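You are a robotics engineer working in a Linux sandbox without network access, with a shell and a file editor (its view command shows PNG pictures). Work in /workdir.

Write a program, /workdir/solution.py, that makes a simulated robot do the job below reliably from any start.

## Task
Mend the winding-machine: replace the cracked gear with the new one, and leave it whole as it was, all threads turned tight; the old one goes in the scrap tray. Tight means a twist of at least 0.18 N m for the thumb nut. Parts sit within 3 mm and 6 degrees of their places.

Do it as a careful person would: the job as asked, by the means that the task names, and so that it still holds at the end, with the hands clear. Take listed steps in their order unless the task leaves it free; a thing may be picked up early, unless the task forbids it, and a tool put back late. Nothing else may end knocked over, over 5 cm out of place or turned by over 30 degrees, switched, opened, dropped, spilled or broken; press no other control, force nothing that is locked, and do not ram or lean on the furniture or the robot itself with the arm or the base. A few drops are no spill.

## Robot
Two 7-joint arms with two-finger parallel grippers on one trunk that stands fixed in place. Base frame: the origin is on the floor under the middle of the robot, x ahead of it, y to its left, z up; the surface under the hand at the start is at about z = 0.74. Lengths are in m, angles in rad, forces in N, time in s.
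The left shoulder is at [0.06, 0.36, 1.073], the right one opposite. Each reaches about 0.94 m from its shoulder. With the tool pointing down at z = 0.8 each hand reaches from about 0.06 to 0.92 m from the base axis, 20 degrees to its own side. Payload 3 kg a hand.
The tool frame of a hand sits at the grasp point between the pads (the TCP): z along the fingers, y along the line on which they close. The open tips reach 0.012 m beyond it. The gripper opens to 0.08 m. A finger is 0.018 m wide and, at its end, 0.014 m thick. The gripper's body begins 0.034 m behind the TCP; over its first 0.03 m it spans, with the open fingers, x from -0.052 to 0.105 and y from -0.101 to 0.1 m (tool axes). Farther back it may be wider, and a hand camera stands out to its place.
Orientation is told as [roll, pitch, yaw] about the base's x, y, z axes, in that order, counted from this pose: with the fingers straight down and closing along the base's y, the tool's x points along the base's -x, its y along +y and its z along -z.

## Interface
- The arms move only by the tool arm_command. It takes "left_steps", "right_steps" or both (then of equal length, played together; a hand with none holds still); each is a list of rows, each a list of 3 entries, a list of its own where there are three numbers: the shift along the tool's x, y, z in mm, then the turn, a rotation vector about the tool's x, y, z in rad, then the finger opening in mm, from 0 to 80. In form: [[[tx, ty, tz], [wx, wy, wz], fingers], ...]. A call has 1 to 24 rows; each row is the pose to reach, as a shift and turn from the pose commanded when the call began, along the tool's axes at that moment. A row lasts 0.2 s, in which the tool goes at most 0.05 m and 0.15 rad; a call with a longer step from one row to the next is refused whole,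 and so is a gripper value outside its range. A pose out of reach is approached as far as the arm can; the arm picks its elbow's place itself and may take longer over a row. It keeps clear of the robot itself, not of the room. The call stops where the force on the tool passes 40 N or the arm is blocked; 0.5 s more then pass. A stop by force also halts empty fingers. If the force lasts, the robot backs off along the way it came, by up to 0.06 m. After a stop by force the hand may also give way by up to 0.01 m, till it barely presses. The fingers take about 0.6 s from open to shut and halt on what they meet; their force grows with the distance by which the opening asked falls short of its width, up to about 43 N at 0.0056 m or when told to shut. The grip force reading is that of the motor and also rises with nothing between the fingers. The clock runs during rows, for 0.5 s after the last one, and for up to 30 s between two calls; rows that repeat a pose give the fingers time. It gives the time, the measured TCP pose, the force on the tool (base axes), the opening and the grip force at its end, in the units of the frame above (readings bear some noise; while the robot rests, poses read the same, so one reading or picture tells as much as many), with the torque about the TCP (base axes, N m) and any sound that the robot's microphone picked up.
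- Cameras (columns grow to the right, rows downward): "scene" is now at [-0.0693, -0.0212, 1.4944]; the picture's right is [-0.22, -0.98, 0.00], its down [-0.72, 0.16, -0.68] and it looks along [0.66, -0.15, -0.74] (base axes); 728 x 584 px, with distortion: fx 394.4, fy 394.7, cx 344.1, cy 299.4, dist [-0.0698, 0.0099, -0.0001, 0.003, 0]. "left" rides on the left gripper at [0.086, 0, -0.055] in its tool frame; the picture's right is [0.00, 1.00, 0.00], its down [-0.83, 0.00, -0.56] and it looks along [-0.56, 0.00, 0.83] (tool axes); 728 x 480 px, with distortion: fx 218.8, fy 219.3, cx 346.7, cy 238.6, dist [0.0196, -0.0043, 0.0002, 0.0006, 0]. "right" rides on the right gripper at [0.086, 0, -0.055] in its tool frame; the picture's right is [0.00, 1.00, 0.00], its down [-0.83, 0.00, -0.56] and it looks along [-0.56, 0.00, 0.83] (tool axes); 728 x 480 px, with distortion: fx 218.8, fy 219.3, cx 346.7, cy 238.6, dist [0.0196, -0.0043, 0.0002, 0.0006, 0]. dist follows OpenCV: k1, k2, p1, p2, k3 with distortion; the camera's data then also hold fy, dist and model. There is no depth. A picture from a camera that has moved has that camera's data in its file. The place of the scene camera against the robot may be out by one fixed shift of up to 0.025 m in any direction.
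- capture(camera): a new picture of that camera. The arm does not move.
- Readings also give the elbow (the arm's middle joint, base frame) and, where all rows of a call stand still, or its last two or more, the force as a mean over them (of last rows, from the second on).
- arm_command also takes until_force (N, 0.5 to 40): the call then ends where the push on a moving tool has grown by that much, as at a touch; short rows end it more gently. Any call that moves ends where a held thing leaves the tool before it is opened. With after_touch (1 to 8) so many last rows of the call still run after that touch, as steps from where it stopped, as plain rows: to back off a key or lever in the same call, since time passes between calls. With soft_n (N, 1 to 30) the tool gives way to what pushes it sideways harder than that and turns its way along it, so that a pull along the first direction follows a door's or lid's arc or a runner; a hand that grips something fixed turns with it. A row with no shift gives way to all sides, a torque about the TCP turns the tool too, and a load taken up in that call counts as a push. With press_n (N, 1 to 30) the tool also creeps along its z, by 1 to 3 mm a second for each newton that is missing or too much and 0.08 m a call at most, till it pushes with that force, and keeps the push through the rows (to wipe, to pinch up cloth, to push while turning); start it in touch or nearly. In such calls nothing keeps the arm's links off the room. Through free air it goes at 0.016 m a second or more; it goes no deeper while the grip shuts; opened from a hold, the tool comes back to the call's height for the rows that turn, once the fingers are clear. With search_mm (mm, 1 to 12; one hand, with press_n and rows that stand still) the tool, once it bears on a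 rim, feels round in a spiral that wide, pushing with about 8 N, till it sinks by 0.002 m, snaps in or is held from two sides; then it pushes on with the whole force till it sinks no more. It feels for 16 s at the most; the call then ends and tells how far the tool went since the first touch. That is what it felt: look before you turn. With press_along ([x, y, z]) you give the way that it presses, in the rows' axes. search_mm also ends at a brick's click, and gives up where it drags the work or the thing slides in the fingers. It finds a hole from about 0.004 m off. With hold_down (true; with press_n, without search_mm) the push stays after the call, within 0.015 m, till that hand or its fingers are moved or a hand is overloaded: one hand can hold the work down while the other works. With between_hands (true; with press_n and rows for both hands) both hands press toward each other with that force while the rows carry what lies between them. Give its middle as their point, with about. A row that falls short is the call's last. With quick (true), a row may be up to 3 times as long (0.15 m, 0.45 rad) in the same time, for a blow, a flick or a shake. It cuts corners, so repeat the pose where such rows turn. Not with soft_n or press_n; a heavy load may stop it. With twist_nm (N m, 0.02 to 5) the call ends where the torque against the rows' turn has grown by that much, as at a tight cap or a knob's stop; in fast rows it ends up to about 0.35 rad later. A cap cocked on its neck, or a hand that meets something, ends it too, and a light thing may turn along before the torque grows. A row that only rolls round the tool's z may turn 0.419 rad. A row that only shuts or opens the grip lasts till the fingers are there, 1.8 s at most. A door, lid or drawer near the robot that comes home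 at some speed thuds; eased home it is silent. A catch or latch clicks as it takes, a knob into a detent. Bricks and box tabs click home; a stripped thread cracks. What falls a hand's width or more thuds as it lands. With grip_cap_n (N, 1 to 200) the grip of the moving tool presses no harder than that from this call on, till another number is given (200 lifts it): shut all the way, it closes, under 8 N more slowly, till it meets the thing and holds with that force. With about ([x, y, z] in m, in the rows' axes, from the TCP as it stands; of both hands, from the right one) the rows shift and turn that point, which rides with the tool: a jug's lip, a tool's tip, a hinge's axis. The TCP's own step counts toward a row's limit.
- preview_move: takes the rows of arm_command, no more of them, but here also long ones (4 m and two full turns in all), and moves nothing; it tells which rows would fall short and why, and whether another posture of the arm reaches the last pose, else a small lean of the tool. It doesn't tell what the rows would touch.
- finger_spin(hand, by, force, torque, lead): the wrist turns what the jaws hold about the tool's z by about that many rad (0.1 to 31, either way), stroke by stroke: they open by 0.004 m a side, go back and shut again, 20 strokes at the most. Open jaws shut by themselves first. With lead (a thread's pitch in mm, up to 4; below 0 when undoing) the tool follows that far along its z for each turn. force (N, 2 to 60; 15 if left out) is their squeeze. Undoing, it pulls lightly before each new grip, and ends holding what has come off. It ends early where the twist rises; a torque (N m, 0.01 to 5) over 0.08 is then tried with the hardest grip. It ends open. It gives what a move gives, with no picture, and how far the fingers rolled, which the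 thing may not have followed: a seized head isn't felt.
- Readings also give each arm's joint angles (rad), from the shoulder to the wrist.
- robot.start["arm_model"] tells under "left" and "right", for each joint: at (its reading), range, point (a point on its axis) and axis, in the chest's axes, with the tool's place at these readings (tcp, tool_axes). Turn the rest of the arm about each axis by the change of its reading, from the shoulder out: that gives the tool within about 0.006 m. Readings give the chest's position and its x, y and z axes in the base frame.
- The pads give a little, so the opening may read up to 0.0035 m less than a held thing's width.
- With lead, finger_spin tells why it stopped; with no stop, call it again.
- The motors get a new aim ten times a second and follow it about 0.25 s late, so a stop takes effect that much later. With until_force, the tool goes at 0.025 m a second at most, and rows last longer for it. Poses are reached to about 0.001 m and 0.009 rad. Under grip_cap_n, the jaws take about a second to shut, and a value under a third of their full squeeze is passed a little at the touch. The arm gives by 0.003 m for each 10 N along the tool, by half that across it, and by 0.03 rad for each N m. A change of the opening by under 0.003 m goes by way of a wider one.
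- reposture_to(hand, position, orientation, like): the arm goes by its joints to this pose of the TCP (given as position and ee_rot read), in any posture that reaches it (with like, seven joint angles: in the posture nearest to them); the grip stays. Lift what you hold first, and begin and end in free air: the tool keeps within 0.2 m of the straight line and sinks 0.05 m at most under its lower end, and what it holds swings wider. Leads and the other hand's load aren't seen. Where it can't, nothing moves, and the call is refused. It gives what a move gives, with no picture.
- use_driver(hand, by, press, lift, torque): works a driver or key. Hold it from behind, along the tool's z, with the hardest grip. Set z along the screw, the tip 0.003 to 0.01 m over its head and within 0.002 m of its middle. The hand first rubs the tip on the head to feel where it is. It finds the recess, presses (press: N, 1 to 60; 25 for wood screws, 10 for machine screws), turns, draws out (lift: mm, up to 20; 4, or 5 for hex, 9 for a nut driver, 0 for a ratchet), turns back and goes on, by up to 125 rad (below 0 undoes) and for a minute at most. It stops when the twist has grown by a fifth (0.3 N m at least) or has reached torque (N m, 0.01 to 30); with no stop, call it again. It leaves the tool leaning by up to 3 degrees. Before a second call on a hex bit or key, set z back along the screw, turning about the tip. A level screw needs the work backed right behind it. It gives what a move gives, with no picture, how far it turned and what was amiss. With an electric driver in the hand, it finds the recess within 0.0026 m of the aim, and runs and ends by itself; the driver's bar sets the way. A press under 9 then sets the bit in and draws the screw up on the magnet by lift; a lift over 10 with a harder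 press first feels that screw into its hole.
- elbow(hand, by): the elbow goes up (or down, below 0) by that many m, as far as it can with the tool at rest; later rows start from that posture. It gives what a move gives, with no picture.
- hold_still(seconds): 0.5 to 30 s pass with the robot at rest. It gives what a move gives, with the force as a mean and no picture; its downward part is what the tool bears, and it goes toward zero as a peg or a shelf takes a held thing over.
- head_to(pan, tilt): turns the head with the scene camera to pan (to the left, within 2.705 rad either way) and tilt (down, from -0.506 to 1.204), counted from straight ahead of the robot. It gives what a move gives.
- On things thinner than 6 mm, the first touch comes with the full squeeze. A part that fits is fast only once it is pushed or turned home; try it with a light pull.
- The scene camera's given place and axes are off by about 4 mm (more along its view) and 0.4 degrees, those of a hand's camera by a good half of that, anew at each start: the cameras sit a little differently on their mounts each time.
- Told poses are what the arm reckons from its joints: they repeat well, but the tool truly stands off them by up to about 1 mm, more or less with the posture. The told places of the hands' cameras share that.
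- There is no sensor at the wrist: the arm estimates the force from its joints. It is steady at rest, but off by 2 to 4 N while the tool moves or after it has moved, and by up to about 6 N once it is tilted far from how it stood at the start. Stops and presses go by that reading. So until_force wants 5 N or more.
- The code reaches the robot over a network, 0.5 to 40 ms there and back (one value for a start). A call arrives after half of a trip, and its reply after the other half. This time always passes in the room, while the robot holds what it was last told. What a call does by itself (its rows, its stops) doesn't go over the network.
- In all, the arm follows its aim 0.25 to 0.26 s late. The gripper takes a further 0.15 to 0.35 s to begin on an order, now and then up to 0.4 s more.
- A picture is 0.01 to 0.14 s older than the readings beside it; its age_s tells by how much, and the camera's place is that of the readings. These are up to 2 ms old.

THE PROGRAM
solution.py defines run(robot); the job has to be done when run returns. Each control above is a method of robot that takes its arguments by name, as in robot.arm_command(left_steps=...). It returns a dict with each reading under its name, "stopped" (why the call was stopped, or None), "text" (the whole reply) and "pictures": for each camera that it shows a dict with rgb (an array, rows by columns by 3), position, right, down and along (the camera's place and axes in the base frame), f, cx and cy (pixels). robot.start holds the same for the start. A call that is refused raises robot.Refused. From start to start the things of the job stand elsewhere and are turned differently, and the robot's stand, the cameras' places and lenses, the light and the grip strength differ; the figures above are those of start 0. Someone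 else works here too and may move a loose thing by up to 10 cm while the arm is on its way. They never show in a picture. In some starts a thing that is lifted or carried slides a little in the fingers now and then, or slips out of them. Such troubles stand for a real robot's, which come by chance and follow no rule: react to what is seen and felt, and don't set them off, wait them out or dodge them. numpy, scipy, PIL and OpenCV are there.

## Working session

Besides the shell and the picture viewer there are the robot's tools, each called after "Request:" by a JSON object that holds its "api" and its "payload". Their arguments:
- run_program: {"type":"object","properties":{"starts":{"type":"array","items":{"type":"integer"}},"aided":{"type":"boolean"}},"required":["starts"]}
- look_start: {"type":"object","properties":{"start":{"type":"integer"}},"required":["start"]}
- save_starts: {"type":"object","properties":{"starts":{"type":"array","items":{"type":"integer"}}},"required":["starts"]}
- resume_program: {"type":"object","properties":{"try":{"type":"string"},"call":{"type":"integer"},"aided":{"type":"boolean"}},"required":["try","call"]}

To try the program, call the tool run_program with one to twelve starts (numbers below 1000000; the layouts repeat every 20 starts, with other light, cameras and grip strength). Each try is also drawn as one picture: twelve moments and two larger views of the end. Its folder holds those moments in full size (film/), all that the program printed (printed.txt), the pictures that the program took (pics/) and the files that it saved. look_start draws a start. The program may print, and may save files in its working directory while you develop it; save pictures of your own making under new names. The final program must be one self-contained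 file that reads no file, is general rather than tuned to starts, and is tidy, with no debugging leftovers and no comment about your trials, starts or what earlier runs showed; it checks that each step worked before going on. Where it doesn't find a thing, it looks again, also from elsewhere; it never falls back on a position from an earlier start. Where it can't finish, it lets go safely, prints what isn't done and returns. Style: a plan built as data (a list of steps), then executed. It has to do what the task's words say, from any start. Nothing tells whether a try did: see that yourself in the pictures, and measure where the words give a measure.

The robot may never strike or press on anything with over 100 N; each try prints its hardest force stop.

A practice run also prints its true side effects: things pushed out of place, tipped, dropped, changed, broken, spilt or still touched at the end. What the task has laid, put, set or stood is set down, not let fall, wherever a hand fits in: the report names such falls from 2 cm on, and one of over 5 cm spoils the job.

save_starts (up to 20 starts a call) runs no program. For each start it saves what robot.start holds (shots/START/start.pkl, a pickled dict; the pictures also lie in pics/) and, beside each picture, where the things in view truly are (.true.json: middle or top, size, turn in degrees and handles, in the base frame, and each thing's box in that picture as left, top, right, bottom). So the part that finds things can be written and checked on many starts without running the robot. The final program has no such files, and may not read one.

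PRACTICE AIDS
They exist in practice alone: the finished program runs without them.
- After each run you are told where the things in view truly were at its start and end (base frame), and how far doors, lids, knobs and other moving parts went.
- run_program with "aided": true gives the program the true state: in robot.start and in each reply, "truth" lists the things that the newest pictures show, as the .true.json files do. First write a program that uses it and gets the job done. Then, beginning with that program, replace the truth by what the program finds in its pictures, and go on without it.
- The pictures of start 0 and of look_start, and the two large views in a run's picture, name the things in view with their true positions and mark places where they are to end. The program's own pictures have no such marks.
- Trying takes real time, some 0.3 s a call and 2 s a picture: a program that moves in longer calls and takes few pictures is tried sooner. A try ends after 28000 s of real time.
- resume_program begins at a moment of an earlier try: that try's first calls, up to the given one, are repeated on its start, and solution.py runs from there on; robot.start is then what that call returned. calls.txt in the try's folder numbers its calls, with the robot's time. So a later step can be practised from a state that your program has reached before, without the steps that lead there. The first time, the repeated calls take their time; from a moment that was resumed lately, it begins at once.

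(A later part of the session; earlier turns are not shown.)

```bash
cd /workdir && cat src/d_hand.py
```

```text
# ---------------------------------------------------------------- a hand

TABLE_HEIGHT = 0.74
REACH = 0.78         # level distance from the shoulder, with the fingers pointing down
REACH_ACROSS = 0.62  # and sideways, before an arm comes too near the other
REACH_IN = 0.305     # and inward, before the elbow is folded right up
WRIST_RANGE = 155 * DEG
SHUT, WIDE_OPEN = 2 * MM, 80 * MM
FULL_GRIP = 8 * MM  # by which the opening asked falls short of the width held
TO_TOOL_AXES = np.array([-1, 1, -1])


def finger_pair(opening, corners):
    """One piece on each finger, from corners (half width, outward from the pad's face, height) in mm."""
    return [np.array([(i * x, side * (opening / MM / 2 + y), z) for x, y, z in corners for i in (-1, 1)]) * MM
            for side in (-1, 1)]


OPEN_PADS = Mark(finger_pair(WIDE_OPEN, [(6.7, -0.3, -11.1), (6.7, 10.5, -11.15), (8.75, 0.1, -7),
                                         (9.2, 0.1, 5.2), (9.5, 8.95, 5.25)]), (DARK,))


def hand_in_picture(opening):
    return (finger_pair(opening, [(9, 0, -11.5), (9, 14.5, -11.5), (10, 0, 6), (10, 16, 6)])
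            + finger_pair(opening, [(10, 6, 5), (10, 17, 4), (15, 20, 36), (15, 48, 36), (12, 36, 18)])
            + [block((-17, 60), (-110, 110), (34, 70))])


@lru_cache
def hand_points(opening):
    """Points all through the fingers, the gripper's body, its camera, its plug and the wrist."""
    fingers = (finger_pair(opening, [(9, 0, -12), (9, 14, -12), (10, 0, 6), (10, 16, 6)])
               + finger_pair(opening, [(10, 4, 5), (10, 17, 4), (15, 18, 36), (15, 48, 36), (12, 40, 17)]))
    body = [block((-33, 33), (-101, 101), (34, 100)), block((33, 52), (-101, 101), (44, 100)),
            block((-105, -33), (-50, 50), (54, 100)), block((-60, -33), (-50, 50), (40, 54)),
            block((-45, 45), (-45, 45), (100, 260))]
    return np.concatenate([filled(fingers), filled(body, 10 * MM)])


@lru_cache
def hand_corners(opening):
    return hull_corners(hand_points(opening))


# Places of the TCP, in mm aside and back from a point that is pinched.
PAD_SPOTS = [(0, 3), (0, 7), (0, 10), (6, 5), (-6, 5), (5, 9), (-5, 9)]
LEANS = np.array([pose(pitch=pitch * DEG, roll=roll * DEG)[2, :3]
                  for pitch in range(-60, 61, 3) for roll in range(-30, 31, 5)])


def way_down(kind, hold, opening):
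    """What in the hand should point up to set its load down most nearly upright, and how awkward that is."""
    upright = (hold @ pose(pitch=-kind.lean))[:3, 2]
    ups = np.vstack([upright, LEANS])
    foot = (ups @ placed(hold, kind.corners).T).min(1)
    clear = ((ups @ hand_corners(opening).T).min(1) > foot - 1.5 * MM) & (ups[:, 2] > 0.45)
    part_tilt, hand_tilt = np.arccos(np.clip([ups @ upright, ups[:, 2]], -1, 1)) / DEG
    costs = part_tilt + 0.005 * hand_tilt ** 2 + 0.4 * (ups @ placed(hold, kind.middle) - foot) / MM + 1000 * ~clear
    return ups[costs.argmin()], costs.min()


def pinch_options(kind, frame):
    """Ways to pick up a part in this frame, as (frame of the hand, width, hold, opening); the handiest first."""
    options = []
    for (width, pinch), pitch in product(kind.pinches, np.arange(0, TURN, 6 * DEG)):
        pinch = pinch @ pose(pitch=pitch)
        square, lever = frame @ pinch, norm(pinch[:3, 3] - kind.middle) / MM
        axis = np.cross((0, 0, 1), square[:3, 1])
        slant = np.arctan2(square[2, 1], norm(axis))
        # The jaws meet the part squarely, or more level than that, and then turn it as they shut.
        for turn in (0, np.clip(slant, -18 * DEG, 18 * DEG)):
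            jaws = nudged(square, turn=axis / (norm(axis) + 1e-9) * turn)
            if tilt_of(jaws) > 55 * DEG or abs(slant - turn) > 30 * DEG:
                continue
            strain = 0.005 * (tilt_of(jaws) / DEG) ** 2 - 8 * jaws[0, 2] + 0.5 * abs(turn) / DEG + 0.4 * lever
            for (aside, back), slack in product(PAD_SPOTS, (8, 14)):
                offset, opening = pose(aside * MM, 0, back * MM), round(width + slack * MM, 3)
                hold, near_tip = inverse(pinch @ offset), back + abs(np.sin(turn)) * width / 2 / MM
                if near_tip < 11:
                    cost = strain + way_down(kind, hold, opening)[1] + 0.12 * near_tip ** 2 + abs(aside) - 2 * slack
                    options.append((cost, jaws @ offset, width, hold, opening))
    return [option[1:] for option in sorted(options, key=lambda option: option[0])]


def by_ease(stances, turn=0.0):
    """First those frames of the hand that turn the wrist little, and do not stretch it in line with the forearm."""
    return sorted(stances, key=lambda frame: abs(wrapped(yaw_of(frame) - turn - 6 * DEG)) - 4 * frame[0, 2])


class Relief:
    """The height of what stands on each spot of the table, all things widened by a margin."""
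    CELL, SIZE = 2 * MM, np.array([600, 1000])

    def __init__(self, points, margin):
        heights = np.full(self.SIZE, TABLE_HEIGHT, np.float32)
        np.maximum.at(heights, self.cells(points), points[:, 2])
        width = 2 * round(margin / self.CELL) + 1
        self.heights = cv2.dilate(heights, cv2.getStructuringElement(cv2.MORPH_ELLIPSE, (width, width)))

    def cells(self, points):
        cells = np.round(points[:, :2] / self.CELL).astype(int) + (0, self.SIZE[1] // 2)
        return tuple(np.clip(cells, 0, self.SIZE - 1).T)

    def gaps(self, points):
        """How high each point is over what stands under it."""
        return points[:, 2] - self.heights[self.cells(points)]


def calibrated(shots, mount, winder=None):
    """The camera's true frame on the hand, and the winder's, from (view, hand frame) with the fingers wide open."""
    error, plate = np.eye(4), np.eye(4) if winder is None else winder
    doubt = (4 * MM,) * 3 + (0.005,) * 3 + (20 * MM,) * 3 + (0.0005, 0.0005, 0.3)
    for reach in (16, 12, 8, 5, 3, 2, 2):
        rows = []
        for view, at in shots:
            view.camera = at @ error @ mount
            sights = [(OPEN_PADS, at, 0)] + ([] if winder is None else [(WINDER.marks[0], plate, 1)])
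            for mark, frame, is_plate in sights:
                points, slope, miss, found = view.misfit(mark, frame, reach)
                local = slope @ at[:3, :3]
                by_camera = -np.hstack([local, np.cross(placed(inverse(at), points), local)])
                by_plate = is_plate * np.hstack([slope, np.cross(points - plate[:3, 3], slope)])
                rows.append((np.hstack([by_camera, by_plate]), miss, found))
        strayed = np.concatenate(gap(np.eye(4), error) + gap(levelled(plate), plate))
        step = robust_step(*map(np.concatenate, zip(*rows)), doubt, strayed, reach)
        error, plate = nudged(error, step[:3], step[3:6]), nudged(plate, step[6:9], step[9:])
    for view, at in shots:
        view.camera = at @ error @ mount
    return error @ mount, levelled(plate)


class Hand:
    """Moves one arm, takes its pictures and keeps track of what it holds."""

    def __init__(self, robot, side):
        self.robot, self.side = robot, side
        model = robot.start["arm_model"][side]
        self.shoulder = pose(*model["point"][0])
        self.rest = pose(0.38, 0.56 if side == "left" else -0.56, TABLE_HEIGHT + 0.31)
        self.wrist_sense = -np.sign(np.dot(model["axis"][-1], model["tool_axes"][2]))
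        self.wrist_middle = np.mean(model["range"][-1])
        self.easy_joints = list(robot.start[f"{side}_joint angles"])
        self.opening = WIDE_OPEN  # of the fingers whenever they hold nothing
        self.load = None          # the part that they hold
        self.hold = None          # that part's frame in the hand
        self.grasp = None         # and its width between the pads
        self.middle_yaw = 0.0     # of the upright hand with the wrist in the middle of its range
        self.note(robot.start)
        self.told_mount = self.mount = inverse(self.at) @ camera_frame(robot.start["pictures"][side])

    def note(self, reply):
        roll, pitch, yaw = reply[f"{self.side}_ee_rot"]
        self.at = pose(*reply[f"{self.side}_position"], yaw, pitch, roll)
        self.width, self.squeeze = reply[f"{self.side}_gripper_width"], reply[f"{self.side}_grip_force"]
        self.joints = reply[f"{self.side}_joint angles"]
        if tilt_of(self.at) < 3 * DEG:
            self.middle_yaw = yaw + (self.wrist_middle - self.joints[-1]) * self.wrist_sense

    def wound(self, frame):
        """How far the wrist is turned from the middle of its range with the hand in this frame."""
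        return wrapped(yaw_of(frame) - self.middle_yaw)

    def reaches(self, frame):
        return apart(self.shoulder, frame) < REACH and abs(gap(self.shoulder, frame)[0][1]) < REACH_ACROSS

    def within_reach(self, frame):
        back = gap(frame, self.shoulder)[0] * (1, 1, 0)
        return nudged(frame, back * max(0, 1 - REACH / norm(back)))

    def steps(self, rows):
        """The robot's form of rows of (shift, turn) in the hand's axes."""
        fingers = round(max(0, self.grasp - FULL_GRIP if self.load else self.opening) / MM, 1)
        return {f"{self.side}_steps": [[(TO_TOOL_AXES * shift / MM).tolist(), (TO_TOOL_AXES * turn).tolist(), fingers]
                                       for shift, turn in rows]}

    def rows(self, frames):
        """Shifts and turns from here to these frames; the turns count on past half a turn."""
        rows, last = [], np.zeros(3)
        for frame in frames:
            shift, turn = gap(np.eye(4), inverse(self.at) @ frame)
            last = turn * (1 - TURN / norm(turn)) if norm(turn - last) > 4 else turn
            rows.append((shift, last))
        return rows

    def send(self, rows, **options):
        """Play rows, and watch over the load; returns why the arm stopped, if it did."""
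        width, reply = self.width, self.robot.arm_command(**self.steps(rows), **options)
        self.note(reply)
        stopped, part = reply["stopped"] or "", self.load
        if part and self.squeeze < 3:  # slack fingers: stay put until it shows whether they still hold it
            self.note(self.robot.hold_still(seconds=1))
        if part and (self.width < self.grasp - 6 * MM or "left the tool" in stopped):
            part.frame, self.load = self.at @ self.hold, None
            raise astray(part, "is not in the fingers")
        if part and width < self.grasp + 2.5 * MM:  # a tapered load narrows as it slides down
            self.hold = self.hold @ pose(z=(self.width - width) * part.kind.taper)
        return stopped

    def path(self, target, pace=40 * MM):
        """Frames, a row apart, from here to the target, turning the way that the wrist allows."""
        yaw = self.wound(target) - self.wound(self.at)
        shift, lean = gap(self.at, turned(target, -yaw))
        count = int(max(norm(shift) / pace, (abs(yaw) + norm(lean)) / 0.135)) + 1
        return [turned(nudged(self.at, shift * share, lean * share), yaw * share)
                for share in np.arange(1, count + 1) / count]

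    def follow(self, frames, **options):
        for first in range(0, len(frames), 24):
            stopped = self.send(self.rows(frames[first:first + 24]), **options)
            if stopped:
                return stopped
        return ""

    def can_go(self, target):
        if abs(self.wound(target)) > WRIST_RANGE:
            return False
        frames = self.path(target)
        frames = frames[::-(len(frames) // 24 + 1)][::-1]
        return "would fall short" not in self.robot.preview_move(**self.steps(self.rows(frames)))["text"]

    def fly(self, frames):
        """Move through free air."""
        stopped = self.follow(frames)
        if stopped:
            raise Setback(stopped)

    def go(self, target):
        self.fly(self.path(target, 25 * MM if self.load else 40 * MM))

    def unwind(self):
        """If the elbow has wandered or the forearm rolled over, take the arm back to its usual posture."""
        if tilt_of(self.at) > 3 * DEG or abs(np.subtract(self.joints, self.easy_joints)[:5:2]).max() > 65 * DEG:
            self.go(raised(self.at, above(self.rest, self.at)))
            self.note(self.robot.reposture_to(hand=self.side, position=self.rest[:3, 3].tolist(),
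                                              orientation=[0, 0, 0], like=self.easy_joints))

    def align(self, target):
        """Go to the target, and take out what is left of the error."""
        for _ in range(2):
            shift, turn = gap(self.at, target)
            if norm(shift[:2]) < 0.45 * MM and abs(shift[2]) < 1 * MM and norm(turn) < 0.005:
                break
            self.go(target)
        if norm(gap(self.at, target)[0]) > 3 * MM:
            raise Setback(f"the {self.side} hand does not reach")

    def feel(self, target, force, pace=3 * MM):
        """Move gently; tells whether something stopped the hand with that force."""
        return bool(self.follow(self.path(target, pace), until_force=force))

    def feel_for_hole(self, force):
        self.follow([self.at] * 4, press_n=force, search_mm=4)

    def twist(self, yaw, lead=0.0, pace=0.41, **options):
        """Turn about the fingers' axis, rising by the lead for each turn; tells whether the torque stopped it."""
        angles = np.linspace(0, yaw, int(abs(yaw) / pace) + 2)[1:]
        stopped = self.send([(np.array([0, 0, lead * a / TURN]), np.array([0, 0, a])) for a in angles], **options)
        if stopped and "torque grew" not in stopped:
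            raise Setback(stopped)
        return bool(stopped)

    def pinch(self, part, width, hold):
        self.load, self.grasp, self.hold = part, width, hold
        self.follow([self.at], grip_cap_n=part.kind.squeeze)
        if abs(self.width - width) > 2.5 * MM:
            self.let_go()
            raise astray(part, "does not lie between the fingers as it should")

    def grip(self, part):
        """Pinch an upright part in the usual way, which draws it to the middle between the pads."""
        hold = inverse(self.at) @ part.frame
        hold[1, 3] = 0
        self.pinch(part, part.kind.width, hold)

    def let_go(self):
        if self.load:
            self.load.frame, self.load = self.at @ self.hold, None
        self.follow([self.at])

    def shot(self):
        """A picture as it comes, and the hand's frame for it."""
        picture = self.robot.capture(camera=self.side)["pictures"][self.side]
        self.at[:3, :3] = (camera_frame(picture) @ inverse(self.told_mount))[:3, :3]
        return View(picture, self.at @ self.mount), self.at.copy()

    def look(self):
        view, at = self.shot()
        return view.without(hand_in_picture(self.width), at)
```

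```bash
cd /workdir && cat src/f_job.py
```

```text
# ---------------------------------------------------------------- the job

TRIES = 8
TIGHT = 0.35         # N m; well over what the task asks for
STROKE = 4.55        # rad that the wrist turns a nut in one go
NIP = 0.35           # rad more after the torque was felt, since that reading is coarse
DRAG = 25 * MM       # by which a part is drawn out of a corner in one go
SLID = (3 * MM, 0.3 * MM, 3 * MM, 0.01, 0.03, 0.03)


class Handling(Bench):
    """Picks parts up and sets them down, and stands up those that have fallen."""

    def take_hold(self, part):
        hand = self.hand
        view = self.locate(part, self.from_close_by)
        if part.kind in (NEW_GEAR, CRACKED_GEAR) and not self.is_mounted(part):
            yaws = yaw_of(part.frame) + np.arange(6) * part.kind.period
            part.frame = pose(*part.frame[:3, 3], hexagon_yaw(view, part.frame, yaws))
        stance = self.stance(part)
        hand.align(raised(stance, above(hand.at, stance)))
        if hand.feel(stance, 12, pace=5 * MM):
            raise astray(part, "is not clear for the fingers")
        hand.align(stance)
        hand.grip(part)

    def lift(self):
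        """Draw the load straight up until it is clear of what is under it."""
        hand, part = self.hand, self.hand.load
        if hand.feel(self.cleared(hand.at), part.kind.push, pace=4 * MM):
            raise Setback(f"the {part.name} does not come free")

    def set_down(self, stance):
        hand, part = self.hand, self.hand.load
        self.travel(raised(stance, CLEARANCE))
        if not hand.feel(raised(stance, -10 * MM), 6, pace=1.5 * MM):
            raise Setback(f"nothing bears the {part.name}")
        rest = stance @ hand.hold
        hand.let_go()
        part.frame = rest
        self.clear_off(part)

    def clear_off(self, part):
        self.hand.go(raised(self.hand.at, part.kind.height - part.kind.grip + 28 * MM))

    def put_aside(self):
        self.travel(raised(self.berth(), CLEARANCE + 3 * MM))
        self.set_down(self.berth([self.screened(self.look(), self.others())]))

    def stands_ready(self, part, views, found, yaw):
        """Whether a part that was found stands upright, with room to grip it; if so, its frame is set to that."""
        kind, seat = part.kind, self.seat(part)
        frame = kind.resting(yaw=yaw + (wrapped(yaw_of(part.frame) - yaw, kind.period) if kind.period else 0))
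        frame = nudged(frame, part.centre[:3, 3] - placed(frame, kind.middle))
        if self.is_mounted(part, frame):
            frame = nudged(frame, gap(frame, seat)[0] * (1, 1, above(frame, seat) < 3 * MM))
        else:
            frame = raised(frame, -self.relief(2 * MM, but=part).gaps(placed(frame, kind.points)).min())
        upright, fallen = match(views, kind.fallen, frame, STANDING if kind.period else UNTURNED), part.frame
        if upright.weight < found.weight - 0.15:
            return False
        try:
            part.frame = upright.frame
            self.stance(part)
        except Setback:
            part.frame = fallen
            return False
        return True

    def handiest_pinch(self, part):
        relief = self.relief(2 * MM)
        return next((option for option in pinch_options(part.kind, part.frame)
                     if self.has_room(option[0], option[-1], relief)), None)

    def pick_up_as_it_lies(self, part, stance, width, hold, opening):
        hand, over = self.hand, self.cleared(stance, opening)
        self.travel(over, opening)
        hand.align(over)
        if hand.feel(stance, 7) and above(hand.at, stance) > 3 * MM:
            raise Setback(f"the {part.name} is not clear for the fingers")
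        hand.pinch(part, width, hold)
        self.lift()

    def way_to_drag(self, part):
        """A frame of the hand whose shut fingertips bear on the part, and a pull toward open ground."""
        points, tips = placed(part.frame, part.kind.points), hand_points(SHUT)
        own, tight, wide = Relief(points, 0), self.relief(2 * MM, but=part), self.relief(20 * MM, but=part)

        def hindrance(pull):
            blocked = -min(0, tight.gaps(points + pull / 2).min(), tight.gaps(points + pull).min())
            return blocked + abs(points[:, 2] - wide.gaps(points + pull) - self.mat[0, 2]).mean()

        spots = np.random.default_rng(0).permutation(points)[:120]
        spots = spots[np.argsort(norm(spots[:, :2] - part.centre[:2, 3], axis=1) - 4 * spots[:, 2])[:40]]
        for pull, spot in product(sorted(lathe((DRAG / MM, 0), sides=12), key=hindrance)[:3], spots):
            for stance in by_ease(all_round(pose(*spot), 30 * DEG)):
                gaps = own.gaps(placed(stance, tips))
                sunk = raised(stance, -gaps.min() - 2 * MM)
                if tips[gaps.argmin(), 2] < -10 * MM and all(self.has_room(at, SHUT, tight)
                                                             for at in (sunk, nudged(sunk, pull))):
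                    return sunk, pull
        raise Cornered(f"the {part.name} lies where the fingers cannot get at it")

    def drag(self, part):
        hand, (stance, pull) = self.hand, self.way_to_drag(part)
        self.travel(self.cleared(stance, SHUT), SHUT)
        hand.align(raised(stance, above(hand.at, stance)))
        if hand.feel(raised(stance, -6 * MM), 5, pace=1.5 * MM):
            hand.follow([hand.at] * 4 + hand.path(nudged(hand.at, pull), 1.3 * MM), press_n=7)
            part.frame = nudged(part.frame, pull / 2)

    def retrieve(self, part):
        """Find a part that has gone astray and stand it on the mat, a quarter turn at a time if need be."""
        for _ in range(7):
            last = part.frame
            views, found = self.trace(part)
            if part.kind is BRIDGE:
                # Its faces look alike: take it that it has turned no more than it must, and away from the winder.
                outward = gap(self.winder.frame, part.frame)[0] * (1, 1, 0)
                up = outward / (norm(outward) + 20 * MM) + (0, 0, 1)
                part.frame = max((part.frame, part.frame @ BRIDGE_FLIP), key=lambda way: way[:3, 2] @ up)
            if self.stands_ready(part, views, found, yaw_of(last)):
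                part.astray = False
                return
            pinch = part.misses < 2 and self.handiest_pinch(part)
            if pinch:
                views = [self.screened(view, self.others()) for view in views]
                part.misses += 1
                self.pick_up_as_it_lies(part, *pinch)
                self.set_down(self.berth(views))
                part.misses = 0
            else:
                part.misses = 0
                self.drag(part)
            self.straighten()
        raise Cornered(f"the {part.name} will not stand")

    def straighten(self):
        self.travel(self.cleared(levelled(raised(self.hand.at, 30 * MM))))
        self.hand.unwind()

    def round_up(self, can_wait):
        """Retrieve the parts that are astray. While the winder is being stripped, a cornered one can wait."""
        for part in self.things.values():
            if part.astray and part.kind.pinches:
                try:
                    self.retrieve(part)
                except Cornered:
                    if not can_wait:
                        raise
                self.hand.unwind()
                self.use(self.right)

    def free_hand(self):
        """Put down what the hand holds, and draw it back."""
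        hand = self.hand
        try:
            if hand.load:
                self.lift()
                self.put_aside()
        except (Setback, self.robot.Refused):
            if hand.load:
                hand.feel(raised(hand.at, -0.15), 6)
        hand.let_go()
        self.straighten()


class Job(Handling):
    """The steps of the plan. Each starts from what it sees, so it can be tried again."""

    def take_off(self, part):
        self.round_up(can_wait=True)
        if part.astray and not self.is_mounted(part):
            return
        self.locate_winder()
        self.take_hold(part)
        if part.kind is NUT and self.is_mounted(part):
            self.undo_thread(part)
        self.lift()
        self.put_aside()
        self.locate(part, self.from_close_by)

    def scrap(self, part):
        self.round_up(can_wait=not part.astray)
        tray = self.tray
        if not self.right.reaches(tray.frame):
            if not self.left.reaches(part.frame):
                self.use(self.right)
                self.take_off(part)
            self.use(self.left)
        self.locate(tray, self.from_afar)
        self.take_hold(part)
        self.lift()
        places = all_round(raised(tray.frame, TRAY_FLOOR), 15 * DEG)
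        self.set_down(self.easiest([place @ inverse(self.hand.hold) for place in places], part))
        view = self.locate(tray, self.from_afar)
        found = self.sight([view], part, part.frame)
        if found.share < part.kind.sure or apart(found.frame, tray.frame) > 20 * MM:
            raise Setback(f"the {part.name} does not lie in the tray")
        self.use(self.right)

    def check_hold(self):
        """Note where the load hangs in the fingers, and make sure that it has not slid far."""
        hand, part = self.hand, self.hand.load
        if not part.kind.taper:
            found = match([hand.look().within(hand.at)], part.kind.marks, hand.hold, SLID, (12, 8, 5, 3, 2, 2))
            if above(hand.hold, found.frame) > 2 * MM or apart(hand.hold, found.frame) > 2.5 * MM:
                hand.hold = nudged(hand.hold, gap(hand.hold, found.frame)[0])
        if norm(placed(hand.hold, (0, 0, part.kind.grip))) > 4 * MM:
            raise Setback(f"the {part.name} has slid in the fingers")

    def is_proud(self, part):
        return above(self.hand.at @ self.hand.hold, self.seat(part)) > part.kind.proud

    def insert(self, part, turn):
        """Bring the load onto its seat, turned by so much; where it catches, feel for the way in."""
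        hand, kind = self.hand, part.kind
        places = all_round(turned(self.seat(part), turn), kind.seat_turn)
        home = self.easiest([place @ inverse(hand.hold) for place in places], part)
        self.travel(raised(home, kind.entry + CLEARANCE))
        self.check_hold()
        height = kind.entry + 6 * MM
        for probe in kind.probes:
            aim = turned(home, probe * DEG)
            hand.align(raised(aim, height))
            hand.feel(raised(aim, -8 * MM), kind.push, pace=1.5 * MM)
            if self.is_proud(part):
                self.check_hold()
            if self.is_proud(part):
                hand.go(raised(hand.at, 2 * MM))
                hand.feel_for_hole(kind.push + 3)
            if not self.is_proud(part):
                return
            height = above(hand.at, home) + 3 * MM
            hand.go(raised(hand.at, 3 * MM))
        raise Setback(f"the {part.name} does not go onto its seat")

    def confirm(self, part, view, slack=3.5 * DEG):
        """Make sure by a picture that the part sits in its place."""
        seat, kind = self.seat(part), part.kind
        found = self.sight([view], part, pose(*seat[:3, 3], yaw_of(seat if kind.period else part.frame), kind.lean))
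        if found.share < kind.sure or apart(found.frame, seat) > 2.5 * MM:
            raise Setback(f"the {part.name} is not seen in its place")
        part.frame = found.frame
        if kind.period and abs(self.askew(part, part.frame, kind.period)) > slack:
            raise Setback(f"the {part.name} is turned from how it stood")

    def fit(self, part, mate=None):
        """Put a part on; if it has a mate, it is turned to engage that, and then back to how it stood."""
        self.round_up(can_wait=False)
        hand, view, turn = self.hand, self.locate_winder(), 0.0
        if mate:
            turn = self.askew(mate, self.sight([view], mate, self.seat(mate)).frame, mate.kind.period)
            turn /= RATIO if mate.kind is PINION else 1
        self.take_hold(part)
        if part.kind is not NUT or not self.is_mounted(part) or self.is_loose(part):
            self.lift()
            self.insert(part, turn)
        if part.kind is NUT:
            self.tighten(part)
        elif mate:
            hand.twist(-self.askew(part, hand.at @ hand.hold, part.kind.seat_turn), pace=0.05)
        hand.let_go()
        self.clear_off(part)
        self.confirm(part, self.locate_winder())

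    def regrip(self, nut, stroke):
        """Take the nut anew, with room in the wrist for this stroke."""
        hand = self.hand
        hand.let_go()
        hand.twist(-hand.wound(hand.at) - stroke / 2)
        hand.pinch(nut, nut.kind.width, hand.hold)

    def is_loose(self, nut):
        """Try the nut in the fingers with a light pull."""
        low = self.hand.at
        caught = self.hand.feel(raised(low, 6 * MM), nut.kind.push, pace=2 * MM)
        if caught:
            self.hand.go(low)
        return not caught

    def undo_thread(self, nut):
        engaged = THREAD_LENGTH - above(nut.frame, self.seat(nut))
        for stroke in range(1, 16):
            self.regrip(nut, STROKE)
            self.hand.twist(STROKE, THREAD_PITCH)
            if stroke * STROKE / TURN * THREAD_PITCH > engaged and self.is_loose(nut):
                return
        raise Setback(f"the {nut.name} does not come off")

    def tighten(self, nut):
        """Run the nut down, the last bit slowly, until three fresh grips in a row find it tight."""
        hand, home = self.hand, raised(self.seat(nut), nut.kind.grip)
        left, slowly, firm = THREAD_LENGTH / THREAD_PITCH * TURN, False, 0
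        for _ in range(40):
            stroke, pace = (2.2, 0.1) if slowly else (STROKE, 0.41)
            self.regrip(nut, -stroke)
            stopped = hand.twist(-stroke, THREAD_PITCH * (above(hand.at, home) > MM), pace, twist_nm=TIGHT)
            firm = firm + 1 if slowly and stopped else 0
            if firm == 2:
                hand.twist(-NIP, pace=0.05)
            if firm == 3:
                return
            left -= stroke / (2 if stopped else 1)
            slowly = stopped or left < STROKE
        raise Setback(f"the {nut.name} does not come tight")

    def wind_back(self, cone, gear):
        """If the wheels were turned while the parts went on, turn them back by the cone."""
        self.round_up(can_wait=False)
        for _ in range(5):
            off = wrapped(self.train_yaw([self.locate_winder()], gear) - yaw_of(gear.seat))
            if abs(off) < 2 * DEG:
                return
            self.take_hold(cone)
            self.hand.twist(np.clip(-RATIO * off, -1, 1), pace=0.05)
            self.hand.let_go()
            self.clear_off(cone)
        raise Setback("the wheels do not turn back")

    def inspect(self, *parts):
        view = self.locate_winder()
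        for part in parts:
            self.confirm(part, view, slack=6 * DEG)


PLAN = [
    (Job.survey,),
    (Job.take_off, "cone"),
    (Job.take_off, "cap"),
    (Job.take_off, "crank"),
    (Job.take_off, "first nut"),
    (Job.take_off, "second nut"),
    (Job.take_off, "bridge"),
    (Job.scrap, "cracked gear"),
    (Job.fit, "new gear", "pinion"),
    (Job.fit, "bridge"),
    (Job.fit, "first nut"),
    (Job.fit, "second nut"),
    (Job.fit, "crank", "new gear"),
    (Job.fit, "cap"),
    (Job.fit, "cone"),
    (Job.wind_back, "cone", "new gear"),
    (Job.inspect, "new gear", "first nut", "second nut", "crank", "cap", "cone"),
    (Job.withdraw,),
]


def describe(step):
    return " ".join([step[0].__name__.replace("_", " "), *step[1:2]])


def attempt(job, step):
    """Carry out one step, trying again after a setback; tells whether it was done."""
    action, *names = step
    for _ in range(TRIES):
        try:
            action(job, *map(job.things.get, names))
            return True
        except (Setback, job.robot.Refused) as trouble:
            print(f"{describe(step)}: {trouble}")
        try:
            job.free_hand()
        except (Setback, job.robot.Refused) as trouble:
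            print(f"freeing the hand: {trouble}")
    return False


def run(robot):
    job = Job(robot)
    for done, step in enumerate(PLAN):
        if not attempt(job, step):
            print("Not done:", ", ".join(map(describe, PLAN[done:])))
            attempt(job, PLAN[-1])
            return
    print("The winder is mended.")
```

```bash
cd /workdir && cat src/c_vision.py
```

```text
# ---------------------------------------------------------------- seeing

# Typical log(red / green) and log(blue / green) of each hue; grey is split by brightness.
HUES = np.array([(MAT, -0.43, 0.01), (PURPLE, 0.24, 0.24), (GREEN, -0.27, -0.45), (RED, 0.62, 0.05),
                 (ORANGE, 0.28, -0.33), (LIGHT, 0.04, 0.02)], np.float32)
# How far a guess may be out, in shift and in turn.
STANDING = (5 * MM, 5 * MM, 0.15 * MM, 0.001, 0.001, 0.1)
UNTURNED = STANDING[:5] + (1e-6,)
ADRIFT = (5 * MM, 5 * MM, 5 * MM, 0.3, 0.3, 0.3)
VOXEL = 3 * MM


def sample(image, pixels, border=cv2.BORDER_CONSTANT):
    """The image's values at a table of pixel positions."""
    table = np.clip(pixels, -99, 9999).astype(np.float32)
    return cv2.remap(image, table, None, cv2.INTER_LINEAR, borderMode=border)


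def camera_frame(picture):
    frame = pose(*picture["position"])
    axes = np.array([picture["right"], picture["down"], picture["along"]], float).T
    frame[:3, :3] = Rotation.from_matrix(axes).as_matrix()
    return frame


class View:
    """A picture, the frame of its camera, and a colour label for each pixel."""

    def __init__(self, picture, camera):
        self.camera = camera
        self.focal = np.array([picture["f"], picture.get("fy", picture["f"])])
        self.middle = np.array([picture["cx"], picture["cy"]]) - 0.5
        self.dist = np.asarray(picture.get("dist", np.zeros(5)), float)
        self.rgb = cv2.GaussianBlur(np.asarray(picture["rgb"], np.float32), (0, 0), 0.7)
        self.visible = np.ones(self.rgb.shape[:2], np.float32)
        self.labels = self.label_colours()
        self.masks = {}

    def label_colours(self):
        logs = np.log(self.rgb + 4)
        chroma = logs[..., [0, 2]] - logs[..., [1]]
        brightness = self.rgb.mean(2)
        mat = (chroma[..., 0] < -0.28) & (abs(chroma[..., 1]) < 0.2)
        level = brightness.mean()
        if mat.sum() > 2000:
            chroma -= (np.median(chroma[mat][::9], 0) - HUES[0, 1:]) * (0.5, 1)
            level = np.median(brightness[mat][::9])
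        nearest = np.argmax(chroma @ HUES[:, 1:].T - (HUES[:, 1:] ** 2).sum(1) / 2, 2)
        labels = HUES[:, 0].astype(np.uint8)[nearest]
        labels[(labels == LIGHT) & (brightness < 0.72 * level)] = DARK
        return labels

    def mask(self, colours):
        if colours not in self.masks:
            self.masks[colours] = np.isin(np.arange(DARK + 1), colours).astype(np.float32)[self.labels]
        return self.masks[colours]

    def within(self, frame):
        """The same picture for points that are given in another frame."""
        view = copy.copy(self)
        view.camera = inverse(frame) @ self.camera
        return view

    def pixels(self, points):
        """Where points appear; those behind the camera or far off its axis land far outside."""
        local = placed(inverse(self.camera), points)
        flat = local[..., :2] / np.maximum(local[..., 2:], 4 * MM)
        x, y = np.clip(flat[..., 0], -2.2, 2.2), np.clip(flat[..., 1], -2.2, 2.2)
        k1, k2, p1, p2, k3 = self.dist
        r2 = np.minimum(x * x + y * y, 4.8)
        radial = 1 + r2 * (k1 + r2 * (k2 + r2 * k3))
        skew = np.stack([2 * p1 * x * y + p2 * (r2 + 2 * x * x), p1 * (r2 + 2 * y * y) + 2 * p2 * x * y], -1)
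        return (flat * radial[..., None] + skew) * self.focal + self.middle

    def without(self, shape, frame):
        """The same picture, leaving out of all matching the pixels that this shape covers."""
        view = copy.copy(self)
        view.visible = self.visible.copy()
        for piece in shape:
            corners = np.clip(self.pixels(placed(frame, piece)), -20000, 20000)
            hull = cv2.convexHull(np.round(corners).astype(np.int32))
            cv2.fillConvexPoly(view.visible, hull, 0)
            cv2.polylines(view.visible, [hull], True, 0, 3)
        return view

    def shows(self, pixels):
        return sample(self.visible, pixels[None])[0] > 0.99

    def outline(self, shape, frame):
        """Points along the visible silhouette of a shape, and their outward normals in the picture."""
        corners = placed(frame, np.concatenate(shape))
        local = placed(inverse(self.camera), corners)
        depth = np.maximum(local[:, 2:], 4 * MM)
        flat = local[:, :2] / depth * self.focal
        rims, samples, first = [], [], 0
        for owner, piece in enumerate(shape):
            a = first + cv2.convexHull(flat[first:first + len(piece)].astype(np.float32), returnPoints=False)[:, 0]
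            b = np.roll(a, -1)
            first += len(piece)
            length = norm(flat[b] - flat[a], axis=1) + 1e-9
            outward = (flat[b] - flat[a])[:, ::-1] * (1, -1) / length[:, None]
            rims.append((outward, (outward * flat[a]).sum(1)))
            ends = np.cumsum(length)
            count = int(np.clip(ends[-1] / 2, 4, 500))
            along = (np.arange(count) + 0.5) * ends[-1] / count
            edge = np.searchsorted(ends, along)
            back = ((ends[edge] - along) / length[edge])[:, None]
            a, b = a[edge], b[edge]
            share = back / depth[a] / (back / depth[a] + (1 - back) / depth[b])
            samples.append((corners[a] * share + corners[b] * (1 - share), flat[a] * back + flat[b] * (1 - back),
                            outward[edge], np.full(count, owner)))
        points, pixels, normals, owners = map(np.concatenate, zip(*samples))
        at = self.pixels(points)
        free = self.shows(at - 2 * normals) & self.shows(at + 2 * normals)
        for owner, (outward, offset) in enumerate(rims):
            free &= (owners == owner) | (((pixels + normals) @ outward.T - offset).max(1) > 0)
        return points[free], normals[free]

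    def edges(self, pixels, normals, look, reach):
        """How far along each normal a rim with this look lies, and whether there is one."""
        steps = np.arange(-reach - 2.5, reach + 2.6, 0.5)
        line = pixels[:, None] + steps[:, None] * normals[:, None]
        colour = sample(self.rgb, line, cv2.BORDER_REPLICATE)
        contrast = colour[:, :-8] - colour[:, 8:]
        contrast /= norm(contrast, axis=2, keepdims=True) + 1e-6
        slope = ((colour[:, 2:-6] - colour[:, 6:-2]) * contrast).sum(2)
        before, peak, after, steps = slope[:, :-2], slope[:, 1:-1], slope[:, 2:], steps[5:-5]
        merit = np.minimum(peak, 40) * (peak >= np.maximum(before, after)) * (peak > 6)
        merit *= 1 - 0.5 * abs(steps) / reach
        if look in (BRIGHTER, DARKER):
            merit *= (contrast[:, 1:-1].sum(2) > 0) == (look == BRIGHTER)
        elif look != UNLIKE:
            inside = sample(self.mask(look), line)
            gate = inside[:, :-10] * (1 - inside[:, 10:])
            merit *= gate * (gate > 0.4)
        best = np.arange(len(line)), np.argmax(merit, 1)
        fine = (after - before)[best] / np.maximum(4 * (2 * peak - before - after)[best], 1e-3)
        return steps[best[1]] + np.clip(fine, -0.25, 0.25), merit[best] > 0

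    def misfit(self, mark, frame, reach):
        """Outline points, how far a shift moves each across the outline, their misses, and which were found."""
        points, eye = np.zeros((0, 3)), placed(inverse(frame), self.camera[:3, 3])
        if not mark.side or mark.side * eye[2] > 0.25 * norm(eye):
            points, normals = (self.without(mark.behind, frame) if mark.behind else self).outline(mark.shape, frame)
        if not len(points):
            return points, points, np.zeros(0), np.zeros(0, bool)
        at = self.pixels(points)
        moved = self.pixels(points[:, None] + np.eye(3) * 1e-5) - at[:, None]
        return (points, (moved * normals[:, None]).sum(2) / 1e-5) + self.edges(at, normals, mark.look, reach)


def coverage(views, colours, points):
    """For each row of points, the share of the visible ones that show one of the colours."""
    hits, seen = 0.0, 1e-3
    for view in views:
        pixels = view.pixels(points)
        hits = hits + sample(view.mask(colours) * view.visible, pixels).sum(1)
        seen = seen + sample(view.visible, pixels).sum(1)
    return hits / np.maximum(seen, points.shape[1] / 3)


def grid(frame, size, step):
    """A table of spots over a rectangle around the frame."""
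    x, y = (np.arange(-side / 2, side / 2, step) for side in size)
    return placed(frame, np.stack(np.meshgrid(x, y, [0]), -1)[:, :, 0])


def largest_patch(views, colours, height):
    """Frame (y along its length) and size of the rectangle around the largest patch of these colours on a level."""
    spots = grid(pose(0.58, 0, height), (0.8, 1.7), 5 * MM)
    pixels = [view.pixels(spots) for view in views]
    seen = sum(sample(view.visible, at) for view, at in zip(views, pixels))
    hits = sum(sample(view.visible * view.mask(colours), at) for view, at in zip(views, pixels))
    shown = cv2.morphologyEx((hits > 0.4 * seen + 0.1).astype(np.uint8), cv2.MORPH_OPEN, np.ones((3, 3)))
    patches = cv2.connectedComponents(cv2.dilate(shown, np.ones((15, 15))))[1][shown > 0]
    if not len(patches):
        return pose(z=height), [0, 0]
    inside = spots[shown > 0][patches == np.bincount(patches).argmax()]
    middle, size, angle = cv2.minAreaRect(inside[:, :2].astype(np.float32))
    return pose(*middle, height, wrapped(angle + 90 * (size[0] > size[1]), 180) * DEG), sorted(size)


def robust_step(slope, miss, found, doubt, strayed, reach):
    """The change of parameters that explains the misses, heedless of stray ones, within the doubt."""
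    stiffness, step = 1 / np.square(doubt), np.zeros(len(doubt))
    for scale in (reach, reach / 2, reach / 3, reach / 4, reach / 4):
        weighted = slope.T * (found / (1 + ((miss - slope @ step) / scale) ** 2))
        step = np.linalg.solve(weighted @ slope + np.diag(stiffness), weighted @ miss - stiffness * strayed)
    return step


@dataclass
class Match:
    frame: np.ndarray
    share: float   # of the visible outlines that lies on fitting edges
    weight: float  # of the evidence: each outline that fits adds to it, each other one takes away


def match(views, marks, guess, doubt=STANDING, reaches=(8, 5, 3, 2, 2)):
    """Move a thing's outlines from a guessed frame onto the edges in the pictures."""
    frame = guess
    for reach in reaches:
        rows = [[view.misfit(mark, frame, reach) for view in views] for mark in marks]
        points, slope, miss, found = map(np.concatenate, zip(*sum(rows, [])))
        slope = np.hstack([slope, np.cross(points - frame[:3, 3], slope)])
        step = robust_step(slope, miss, found, doubt, np.concatenate(gap(guess, frame)), reach)
        frame = nudged(frame, step[:3], step[3:])
    ends = np.cumsum([sum(len(row[0]) for row in mark) for mark in rows])
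    hits = np.split(found & (abs(miss - slope @ step) < 1.1), ends[:-1])
    shares, sizes = np.array([(mark.mean(), len(mark)) for mark in hits if len(mark) >= 8] or [(0, 1)]).T
    return Match(frame, shares.mean(), (shares - 0.45) @ np.sqrt(sizes / sizes.max()))


def best(matches):
    return max(matches, key=lambda found: found.share)


def match_turned(views, kind, guess):
    """Like match, for a thing that may be turned any way about its axis."""
    count = int(np.clip(kind.period / (15 * DEG), 3, 24)) if kind.period else 1
    turns = wrapped(np.arange(count) / count, 1) * kind.period
    rough = best(match(views, kind.marks, turned(guess, turn), reaches=(8, 4, 2)) for turn in turns)
    return match(views, kind.marks, rough.frame, reaches=(4, 2, 2))


def guesses(views, kind, spots, attitudes, count=4):
    """Frames, one of the attitudes on one of the spots, at which a patch of the thing's colours fits it."""
    compass = lathe((1, -0.1), (1, 0.1), sides=20) / MM
    scored = []
    for attitude in attitudes:
        points = placed(attitude, kind.points)
        middle = points.mean(0)
        rim = points[np.argmax(points @ compass.T, 0)]
        rim = np.concatenate([rim, (rim + np.roll(rim, 1, 0)) / 2])
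        outward = np.tile(compass * (1, 1, 0), (2, 1))
        inner = middle + 0.92 * (np.random.default_rng(0).permutation(points)[:120] - middle)
        outer = np.concatenate([rim + 4 * MM * outward, rim + 9 * MM * outward])
        near = spots[coverage(views, kind.colours, spots[:, None] + inner[:8]) > 0.45][:, None]
        if len(near):
            score = coverage(views, kind.colours, near + inner) - coverage(views, kind.colours, near + outer)
            scored += [(score[k], nudged(attitude, near[k, 0]), middle + near[k, 0]) for k in np.argsort(-score)[:60]]
    kept = []
    for score, frame, middle in sorted(scored, key=lambda entry: -entry[0]):
        if score > 0.25 and len(kept) < count and all(norm(middle - other) > 15 * MM for _, other in kept):
            kept.append((frame, middle))
    return [frame for frame, _ in kept]


def tumbled_guesses(kind, evidence, corner, rng, count=1500):
    """Frames in any attitude at which the thing fills a lump in a block of evidence; the best first."""
    middle, reach = kind.middle, np.ptp(kind.points, axis=0) / 2 + 15 * MM
    shell = middle + rng.uniform(-1, 1, (4000, 3)) * reach
    shell = shell[abs(cKDTree(kind.points).query(shell)[0] - 7 * MM) < 2 * MM][:100]
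    probes = np.concatenate([rng.permutation(kind.points)[:100], shell]) - middle

    def score(turns, places):
        cells = np.round((probes @ turns.transpose(0, 2, 1) + places[:, None] - corner) / VOXEL).astype(int)
        values = evidence.flat[np.ravel_multi_index(cells.T, evidence.shape, mode="clip")]
        return values[:100].mean(0) - 0.7 * values[100:].mean(0)

    odds = uniform_filter(evidence, 3).ravel().astype(float) ** 6 + 1e-12
    places = corner + VOXEL * np.stack(np.unravel_index(rng.choice(odds.size, count, p=odds / odds.sum()),
                                                        evidence.shape), 1)
    turns = Rotation.from_quat(rng.normal(size=(count, 4))).as_matrix()
    scores = score(turns, places)
    for scale in np.geomspace(1, 0.05, 200):
        new_turns = turns @ Rotation.from_rotvec(rng.normal(0, 0.6 * scale, (count, 3))).as_matrix()
        new_places = places + rng.normal(0, 10 * MM * scale, (count, 3))
        new_scores = score(new_turns, new_places)
        better = new_scores > scores
        turns[better], places[better], scores[better] = new_turns[better], new_places[better], new_scores[better]
    kept = []
    for k in np.argsort(-scores):
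        rivals = [j for j in kept if norm(places[j] - places[k]) < 20 * MM]
        if len(kept) < 40 and len(rivals) < 8:
            kept.append(k)
    return [nudged(pose(*places[k]), turn=Rotation.from_matrix(turns[k]).as_rotvec()) @ pose(*-middle) for k in kept]


def match_tumbled(views, kind, evidence, corner):
    """Like match, for a thing that may lie anywhere in a block of evidence, in any attitude."""
    def strongest(frames, reaches):
        return max((match(views, kind.fallen, frame, ADRIFT, reaches) for frame in frames), key=lambda m: m.weight)

    middle, rng = pose(*kind.middle), np.random.default_rng(0)
    rolls = [np.zeros(3)] + [axis * angle * DEG for axis in np.eye(3) for angle in (-90, -25, 25, 90, 180)]
    found = strongest(tumbled_guesses(kind, evidence, corner, rng), (10, 6, 4, 2))
    for turns in (rolls + list(rng.normal(size=(20, 3))), rolls, rolls):
        moves = [nudged(middle, turn=turn) @ inverse(middle) for turn in turns] + list(kind.twins)
        found = strongest([found.frame @ move for move in moves], (8, 5, 3, 2, 2))
    return found


def hexagon_yaw(view, frame, yaws):
    """Of these yaws, the one at which the edges of a wheel's hexagon show best."""
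    bore = match([view], [HUB_BORE], frame, reaches=(4, 3, 2))
    place = (bore.frame if bore.share > 0.7 else frame)[:3, 3]
    along = np.linspace(0.15, 0.85, 9)[:, None]
    scores = []
    for yaw in yaws:
        top = placed(pose(*place, yaw), HEX_TOP)
        front = top[np.argsort(norm(top - view.camera[:3, 3], axis=1))[:3]]
        starts = view.pixels(np.concatenate([top, front]))[:, None]
        runs = view.pixels(np.concatenate([np.roll(top, 1, 0), front - (0, 0, 10 * MM)]))[:, None] - starts
        normals = runs[..., ::-1] * (1, -1) / norm(runs, axis=2, keepdims=True)
        sides = [sample(view.rgb, starts + runs * along + side * normals) for side in (-0.8, 0.8)]
        scores.append(np.sqrt(norm((sides[0] - sides[1]).mean(1), axis=1) + 1).sum())
    return yaws[int(np.argmax(scores))]
```

```bash
cd /workdir && cat build.sh dev/log.py dev/rec.sh dev/sum.sh; ls runs | tail -30; ls runs/020_start166 | head -30
```

```text
#!/bin/sh
# build.sh [extra dev files]
cd /workdir; cat src/*.py "$@" > solution.py; python -c "import solution" && wc -l solution.py


# ================= dev logging =================
import pickle, time, functools, json, traceback
np.set_printoptions(precision=1, suppress=True, linewidth=220)
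_log = open('log.txt', 'w')
class _S: t = 0; truth = []; job = None; n = 0; depth = 0; reply = None
def _p(*a): print('%6.1f' % _S.t, '  ' * _S.depth, *a, file=_log, flush=True)
def _f(F):
    if F is None: return 'None'
    return '(%.1f %.1f %.1f y%.1f t%.1f)' % (*(F[:3, 3] * 1000), yaw_of(F) / DEG, tilt_of(F) / DEG)
_NAMES = {'winder': 'winder base', 'new gear': 'gear', 'bridge': 'gear bridge', 'first nut': 'thumb nut', 'second nut': 'thumb nut', 'cap': 'axle cap', 'cone': 'winding cone'}
def _true(thing, F=None):
    F = thing.frame if F is None else F
    T = [t for t in _S.truth if t['name'] == _NAMES.get(thing.name, thing.name) and 'centre' in t]
    if not T or F is None: return ''
    t = min(T, key=lambda t: norm(np.array(t['centre']) - F[:3, 3]))
    G = pose(*t['centre'][:2], t['foot_top_z'][0], (t['yaw'] + (180 if thing.kind in (CRANK, BRIDGE) else 90)) * DEG)
    if thing.kind is CRANK: G = G @ pose(.0164, 0, .001)
    if thing.kind is CRACKED_GEAR: G = G @ pose(-.003)
    return 'ERR %s yaw %.1f tilt %s' % ((F - G)[:3, 3] * 1000, wrapped(yaw_of(F) - yaw_of(G), 60 * DEG if thing.kind not in (CRANK, BRIDGE) else TURN) / DEG, t['tilt'])
class _Robot:
    def __init__(s, r): s._r = r; s.start = r.start; s.Refused = r.Refused
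    def __getattr__(s, name):
        def call(**kw):
            try: o = getattr(s._r, name)(**kw)
            except s.Refused as e: _p('REFUSED', name, e); raise
            _S.t = o.get('time_s', _S.t); _S.reply = o
            t = o.get('truth')
            if t is not None: _S.truth = t['things'] if isinstance(t, dict) else t
            if name == 'arm_command':
                h = 'left' if 'left_steps' in kw else 'right'; rows = kw[h + '_steps']
                _p('.', h[0], len(rows), np.array(rows[-1][0]), '%.2f' % rows[-1][1][2], rows[-1][2], {k: v for k, v in kw.items() if 'steps' not in k} or '', '->', np.array(o[h + '_position']) * 1000, np.array(o[h + '_ee_rot']) / DEG,
                   'w%.1f g%.0f' % (o[h + '_gripper_width'] * 1000, o[h + '_grip_force']), 'f', np.array(o[h + '_ft_force']), 'tz', o[h + '_wrist_torque'][2], 'q', np.array(o[h + '_joint angles']), (o['stopped'] or '')[:110], 'HEARD %s' % o['heard'] if o.get('heard') else '')
            if name == 'reposture_to': _p('REPOSTURE', o['right_joint angles'], o['left_joint angles'])
            if name == 'capture':
                _S.n += 1; pic = dict(o['pictures'][kw['camera']]); j = _S.job
                cv2.imwrite('p%03d.png' % _S.n, pic.pop('rgb')[:, :, ::-1])
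                pic.update(at=j.hand.at, mount=j.hand.mount, told=j.hand.told_mount, w=j.hand.width, truth=_S.truth, load=j.hand.load and j.hand.load.name, hold=j.hand.hold, frames={k: v.frame for k, v in j.things.items()}, seats={k: v.seat for k, v in j.things.items()}, cam=kw['camera'])
                pickle.dump(pic, open('p%03d.pkl' % _S.n, 'wb')); _p('PIC', _S.n, kw['camera'])
            return o
        return call
def _wrap(cls, name, after=None, quiet=False):
    fn = getattr(cls, name)
    @functools.wraps(fn)
    def w(self, *a, **k):
        if not quiet: _p('>', name, *[x.name for x in a if isinstance(x, Thing)])
        _S.depth += 1
        try: r = fn(self, *a, **k)
        except Setback as e:
            if not getattr(e, 'told', 0): e.told = 1; _p('SETBACK', e)
            raise
        finally: _S.depth -= 1
        if after: after(self, r, *a, **k)
        return r
    setattr(cls, name, w)
for _n in ('survey', 'take_off', 'scrap', 'fit', 'inspect', 'withdraw', 'free_hand', 'retrieve', 'look_round', 'set_down', 'search', 'put_aside', 'undo_thread', 'tighten', 'lift', 'check_hold'):
    _wrap(Job, _n)
_wrap(Job, 'sight', lambda s, r, views, thing, guess, **k: _p('SIGHT', thing.name, _f(r.frame), 'moved', gap(guess, r.frame)[0] * 1000, 'share %.2f' % r.share, _true(thing, r.frame)), True)
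_wrap(Job, 'take_hold', lambda s, r, p: _p('HELD', p.name, 'w%.1f' % (s.hand.width * 1000), _f(s.hand.hold), _true(p, s.hand.at @ s.hand.hold)))
_wrap(Job, 'insert', lambda s, r, p, *a: _p('INSERTED', p.name, 'turn', r and round(r / DEG, 1), 'rel', _f(inverse(s.seat(p)) @ s.hand.at @ s.hand.hold), _true(p, s.hand.at @ s.hand.hold)))
_E = lambda f: np.round(Rotation.from_matrix(f[:3, :3]).as_euler('xyz') / DEG).astype(int)
def _tc(thing, F):
    c = placed(F, (thing.kind.points.min(0) + thing.kind.points.max(0)) / 2)
    T = [t for t in _S.truth if t['name'] == _NAMES.get(thing.name, thing.name) and 'centre' in t]
    if not T: return ''
    t = min(T, key=lambda t: norm(np.array(t['centre']) - c))
    return 'CERR %s truetilt %s yaw %s' % ((c - t['centre']) * 1000, t['tilt'], t['yaw'])
_wrap(Job, 'spot_fallen', lambda s, r, v, p, span: _p('FALLEN', p.name, span, _f(r.frame), 'share %.2f w %.2f' % (r.share, r.weight), _tc(p, r.frame)), True)
_wrap(Job, 'stands_ready', lambda s, r, p, *a: _p('STANDS', p.name, r, _f(p.frame)), True)
_wrap(Job, 'way_to_drag', lambda s, r, p: _p('DRAG', p.name, gap(p.centre, r[0])[0] * 1000, 'yaw %.0f' % (yaw_of(r[0]) / DEG), 'pull', r[1] * 1000), True)
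_wrap(Job, 'pick_up_as_it_lies', lambda s, r, p, *a: _p('PINCHED', p.name, 'w%.1f/%.1f o%.0f' % (s.hand.width * 1000, s.hand.grasp * 1000, s.hand.opening * 1000), 'tcp', inverse(s.hand.hold)[:3, 3] * 1000, 'hand', _E(s.hand.at), 'tilt %.0f' % (tilt_of(s.hand.at @ s.hand.hold) / DEG), _tc(p, s.hand.at @ s.hand.hold)))
_wrap(Job, 'berth', lambda s, r, *a: s.hand.load.astray and _p('BERTH', _E(r), _f(r @ s.hand.hold)), True)
_match = match
def match(views, marks, guess, doubt=STANDING, *a, **k):
    r = _match(views, marks, guess, doubt, *a, **k)
    if doubt is SLID:
        h = _S.job.hand; _p('INHAND', h.load.name, np.concatenate(gap(guess, r.frame)) * 1000, 'share %.2f' % r.share, _true(h.load, h.at @ h.hold))
    return r
PLAN = [(getattr(Job, s[0].__name__),) + s[1:] for s in PLAN]
_init = Job.__init__
def _i(self, robot): _S.job = self; _init(self, robot)
Job.__init__ = _i
_run = run
def run(robot):
    try: _run(_Robot(robot))
    except Exception: _p(traceback.format_exc()); raise
    _p('END cpu %.0f' % time.process_time())
#!/bin/sh
for d in runs/$1; do echo "== $d"; grep 'SETBACK\|X slip\|FALLEN\|STANDS.*True\|PINCHED\|DRAG\|BERTH\|REFUSED\|Trace\|Error\|limit at 40' $d/log.txt | sed 's/  */ /g; s/\. [rl] .*limit at 40.*/40N/; s/SETBACK the.*is not in the fingers/LOST/; s/\[ /[/g' | cut -c1-${2:-150}; done
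#!/bin/sh
# sum.sh NNN : setbacks and anomalies
for d in runs/$1_*; do echo "== $d"; grep 'SETBACK\|> search\|REFUSED\|Trace\|HEARD [^ps]\|press_n' $d/log.txt | sed 's/  */ /g; s/\. [rl] 4 .*press_n.*->/FEEL/' | cut -c1-${2:-70} | tr '\n' '|'; echo; done
017_start135
017_start136
017_start137
017_start138
017_start139
018_start140
018_start141
018_start142
018_start143
018_start144
018_start145
018_start147
018_start149
018_start150
018_start153
018_start155
018_start158
019_start147
020_start160
020_start161
020_start163
020_start164
020_start165
020_start166
020_start167
020_start169
020_start170
020_start173
020_start175
020_start176
calls.txt
film
film.png
log.txt
p001.pkl
p001.png
p002.pkl
p002.png
p003.pkl
p003.png
p004.pkl
p004.png
p005.pkl
p005.png
p006.pkl
p006.png
p007.pkl
p007.png
p008.pkl
p008.png
p009.pkl
p009.png
p010.pkl
p010.png
p011.pkl
p011.png
p012.pkl
p012.png
p013.pkl
p013.png
```

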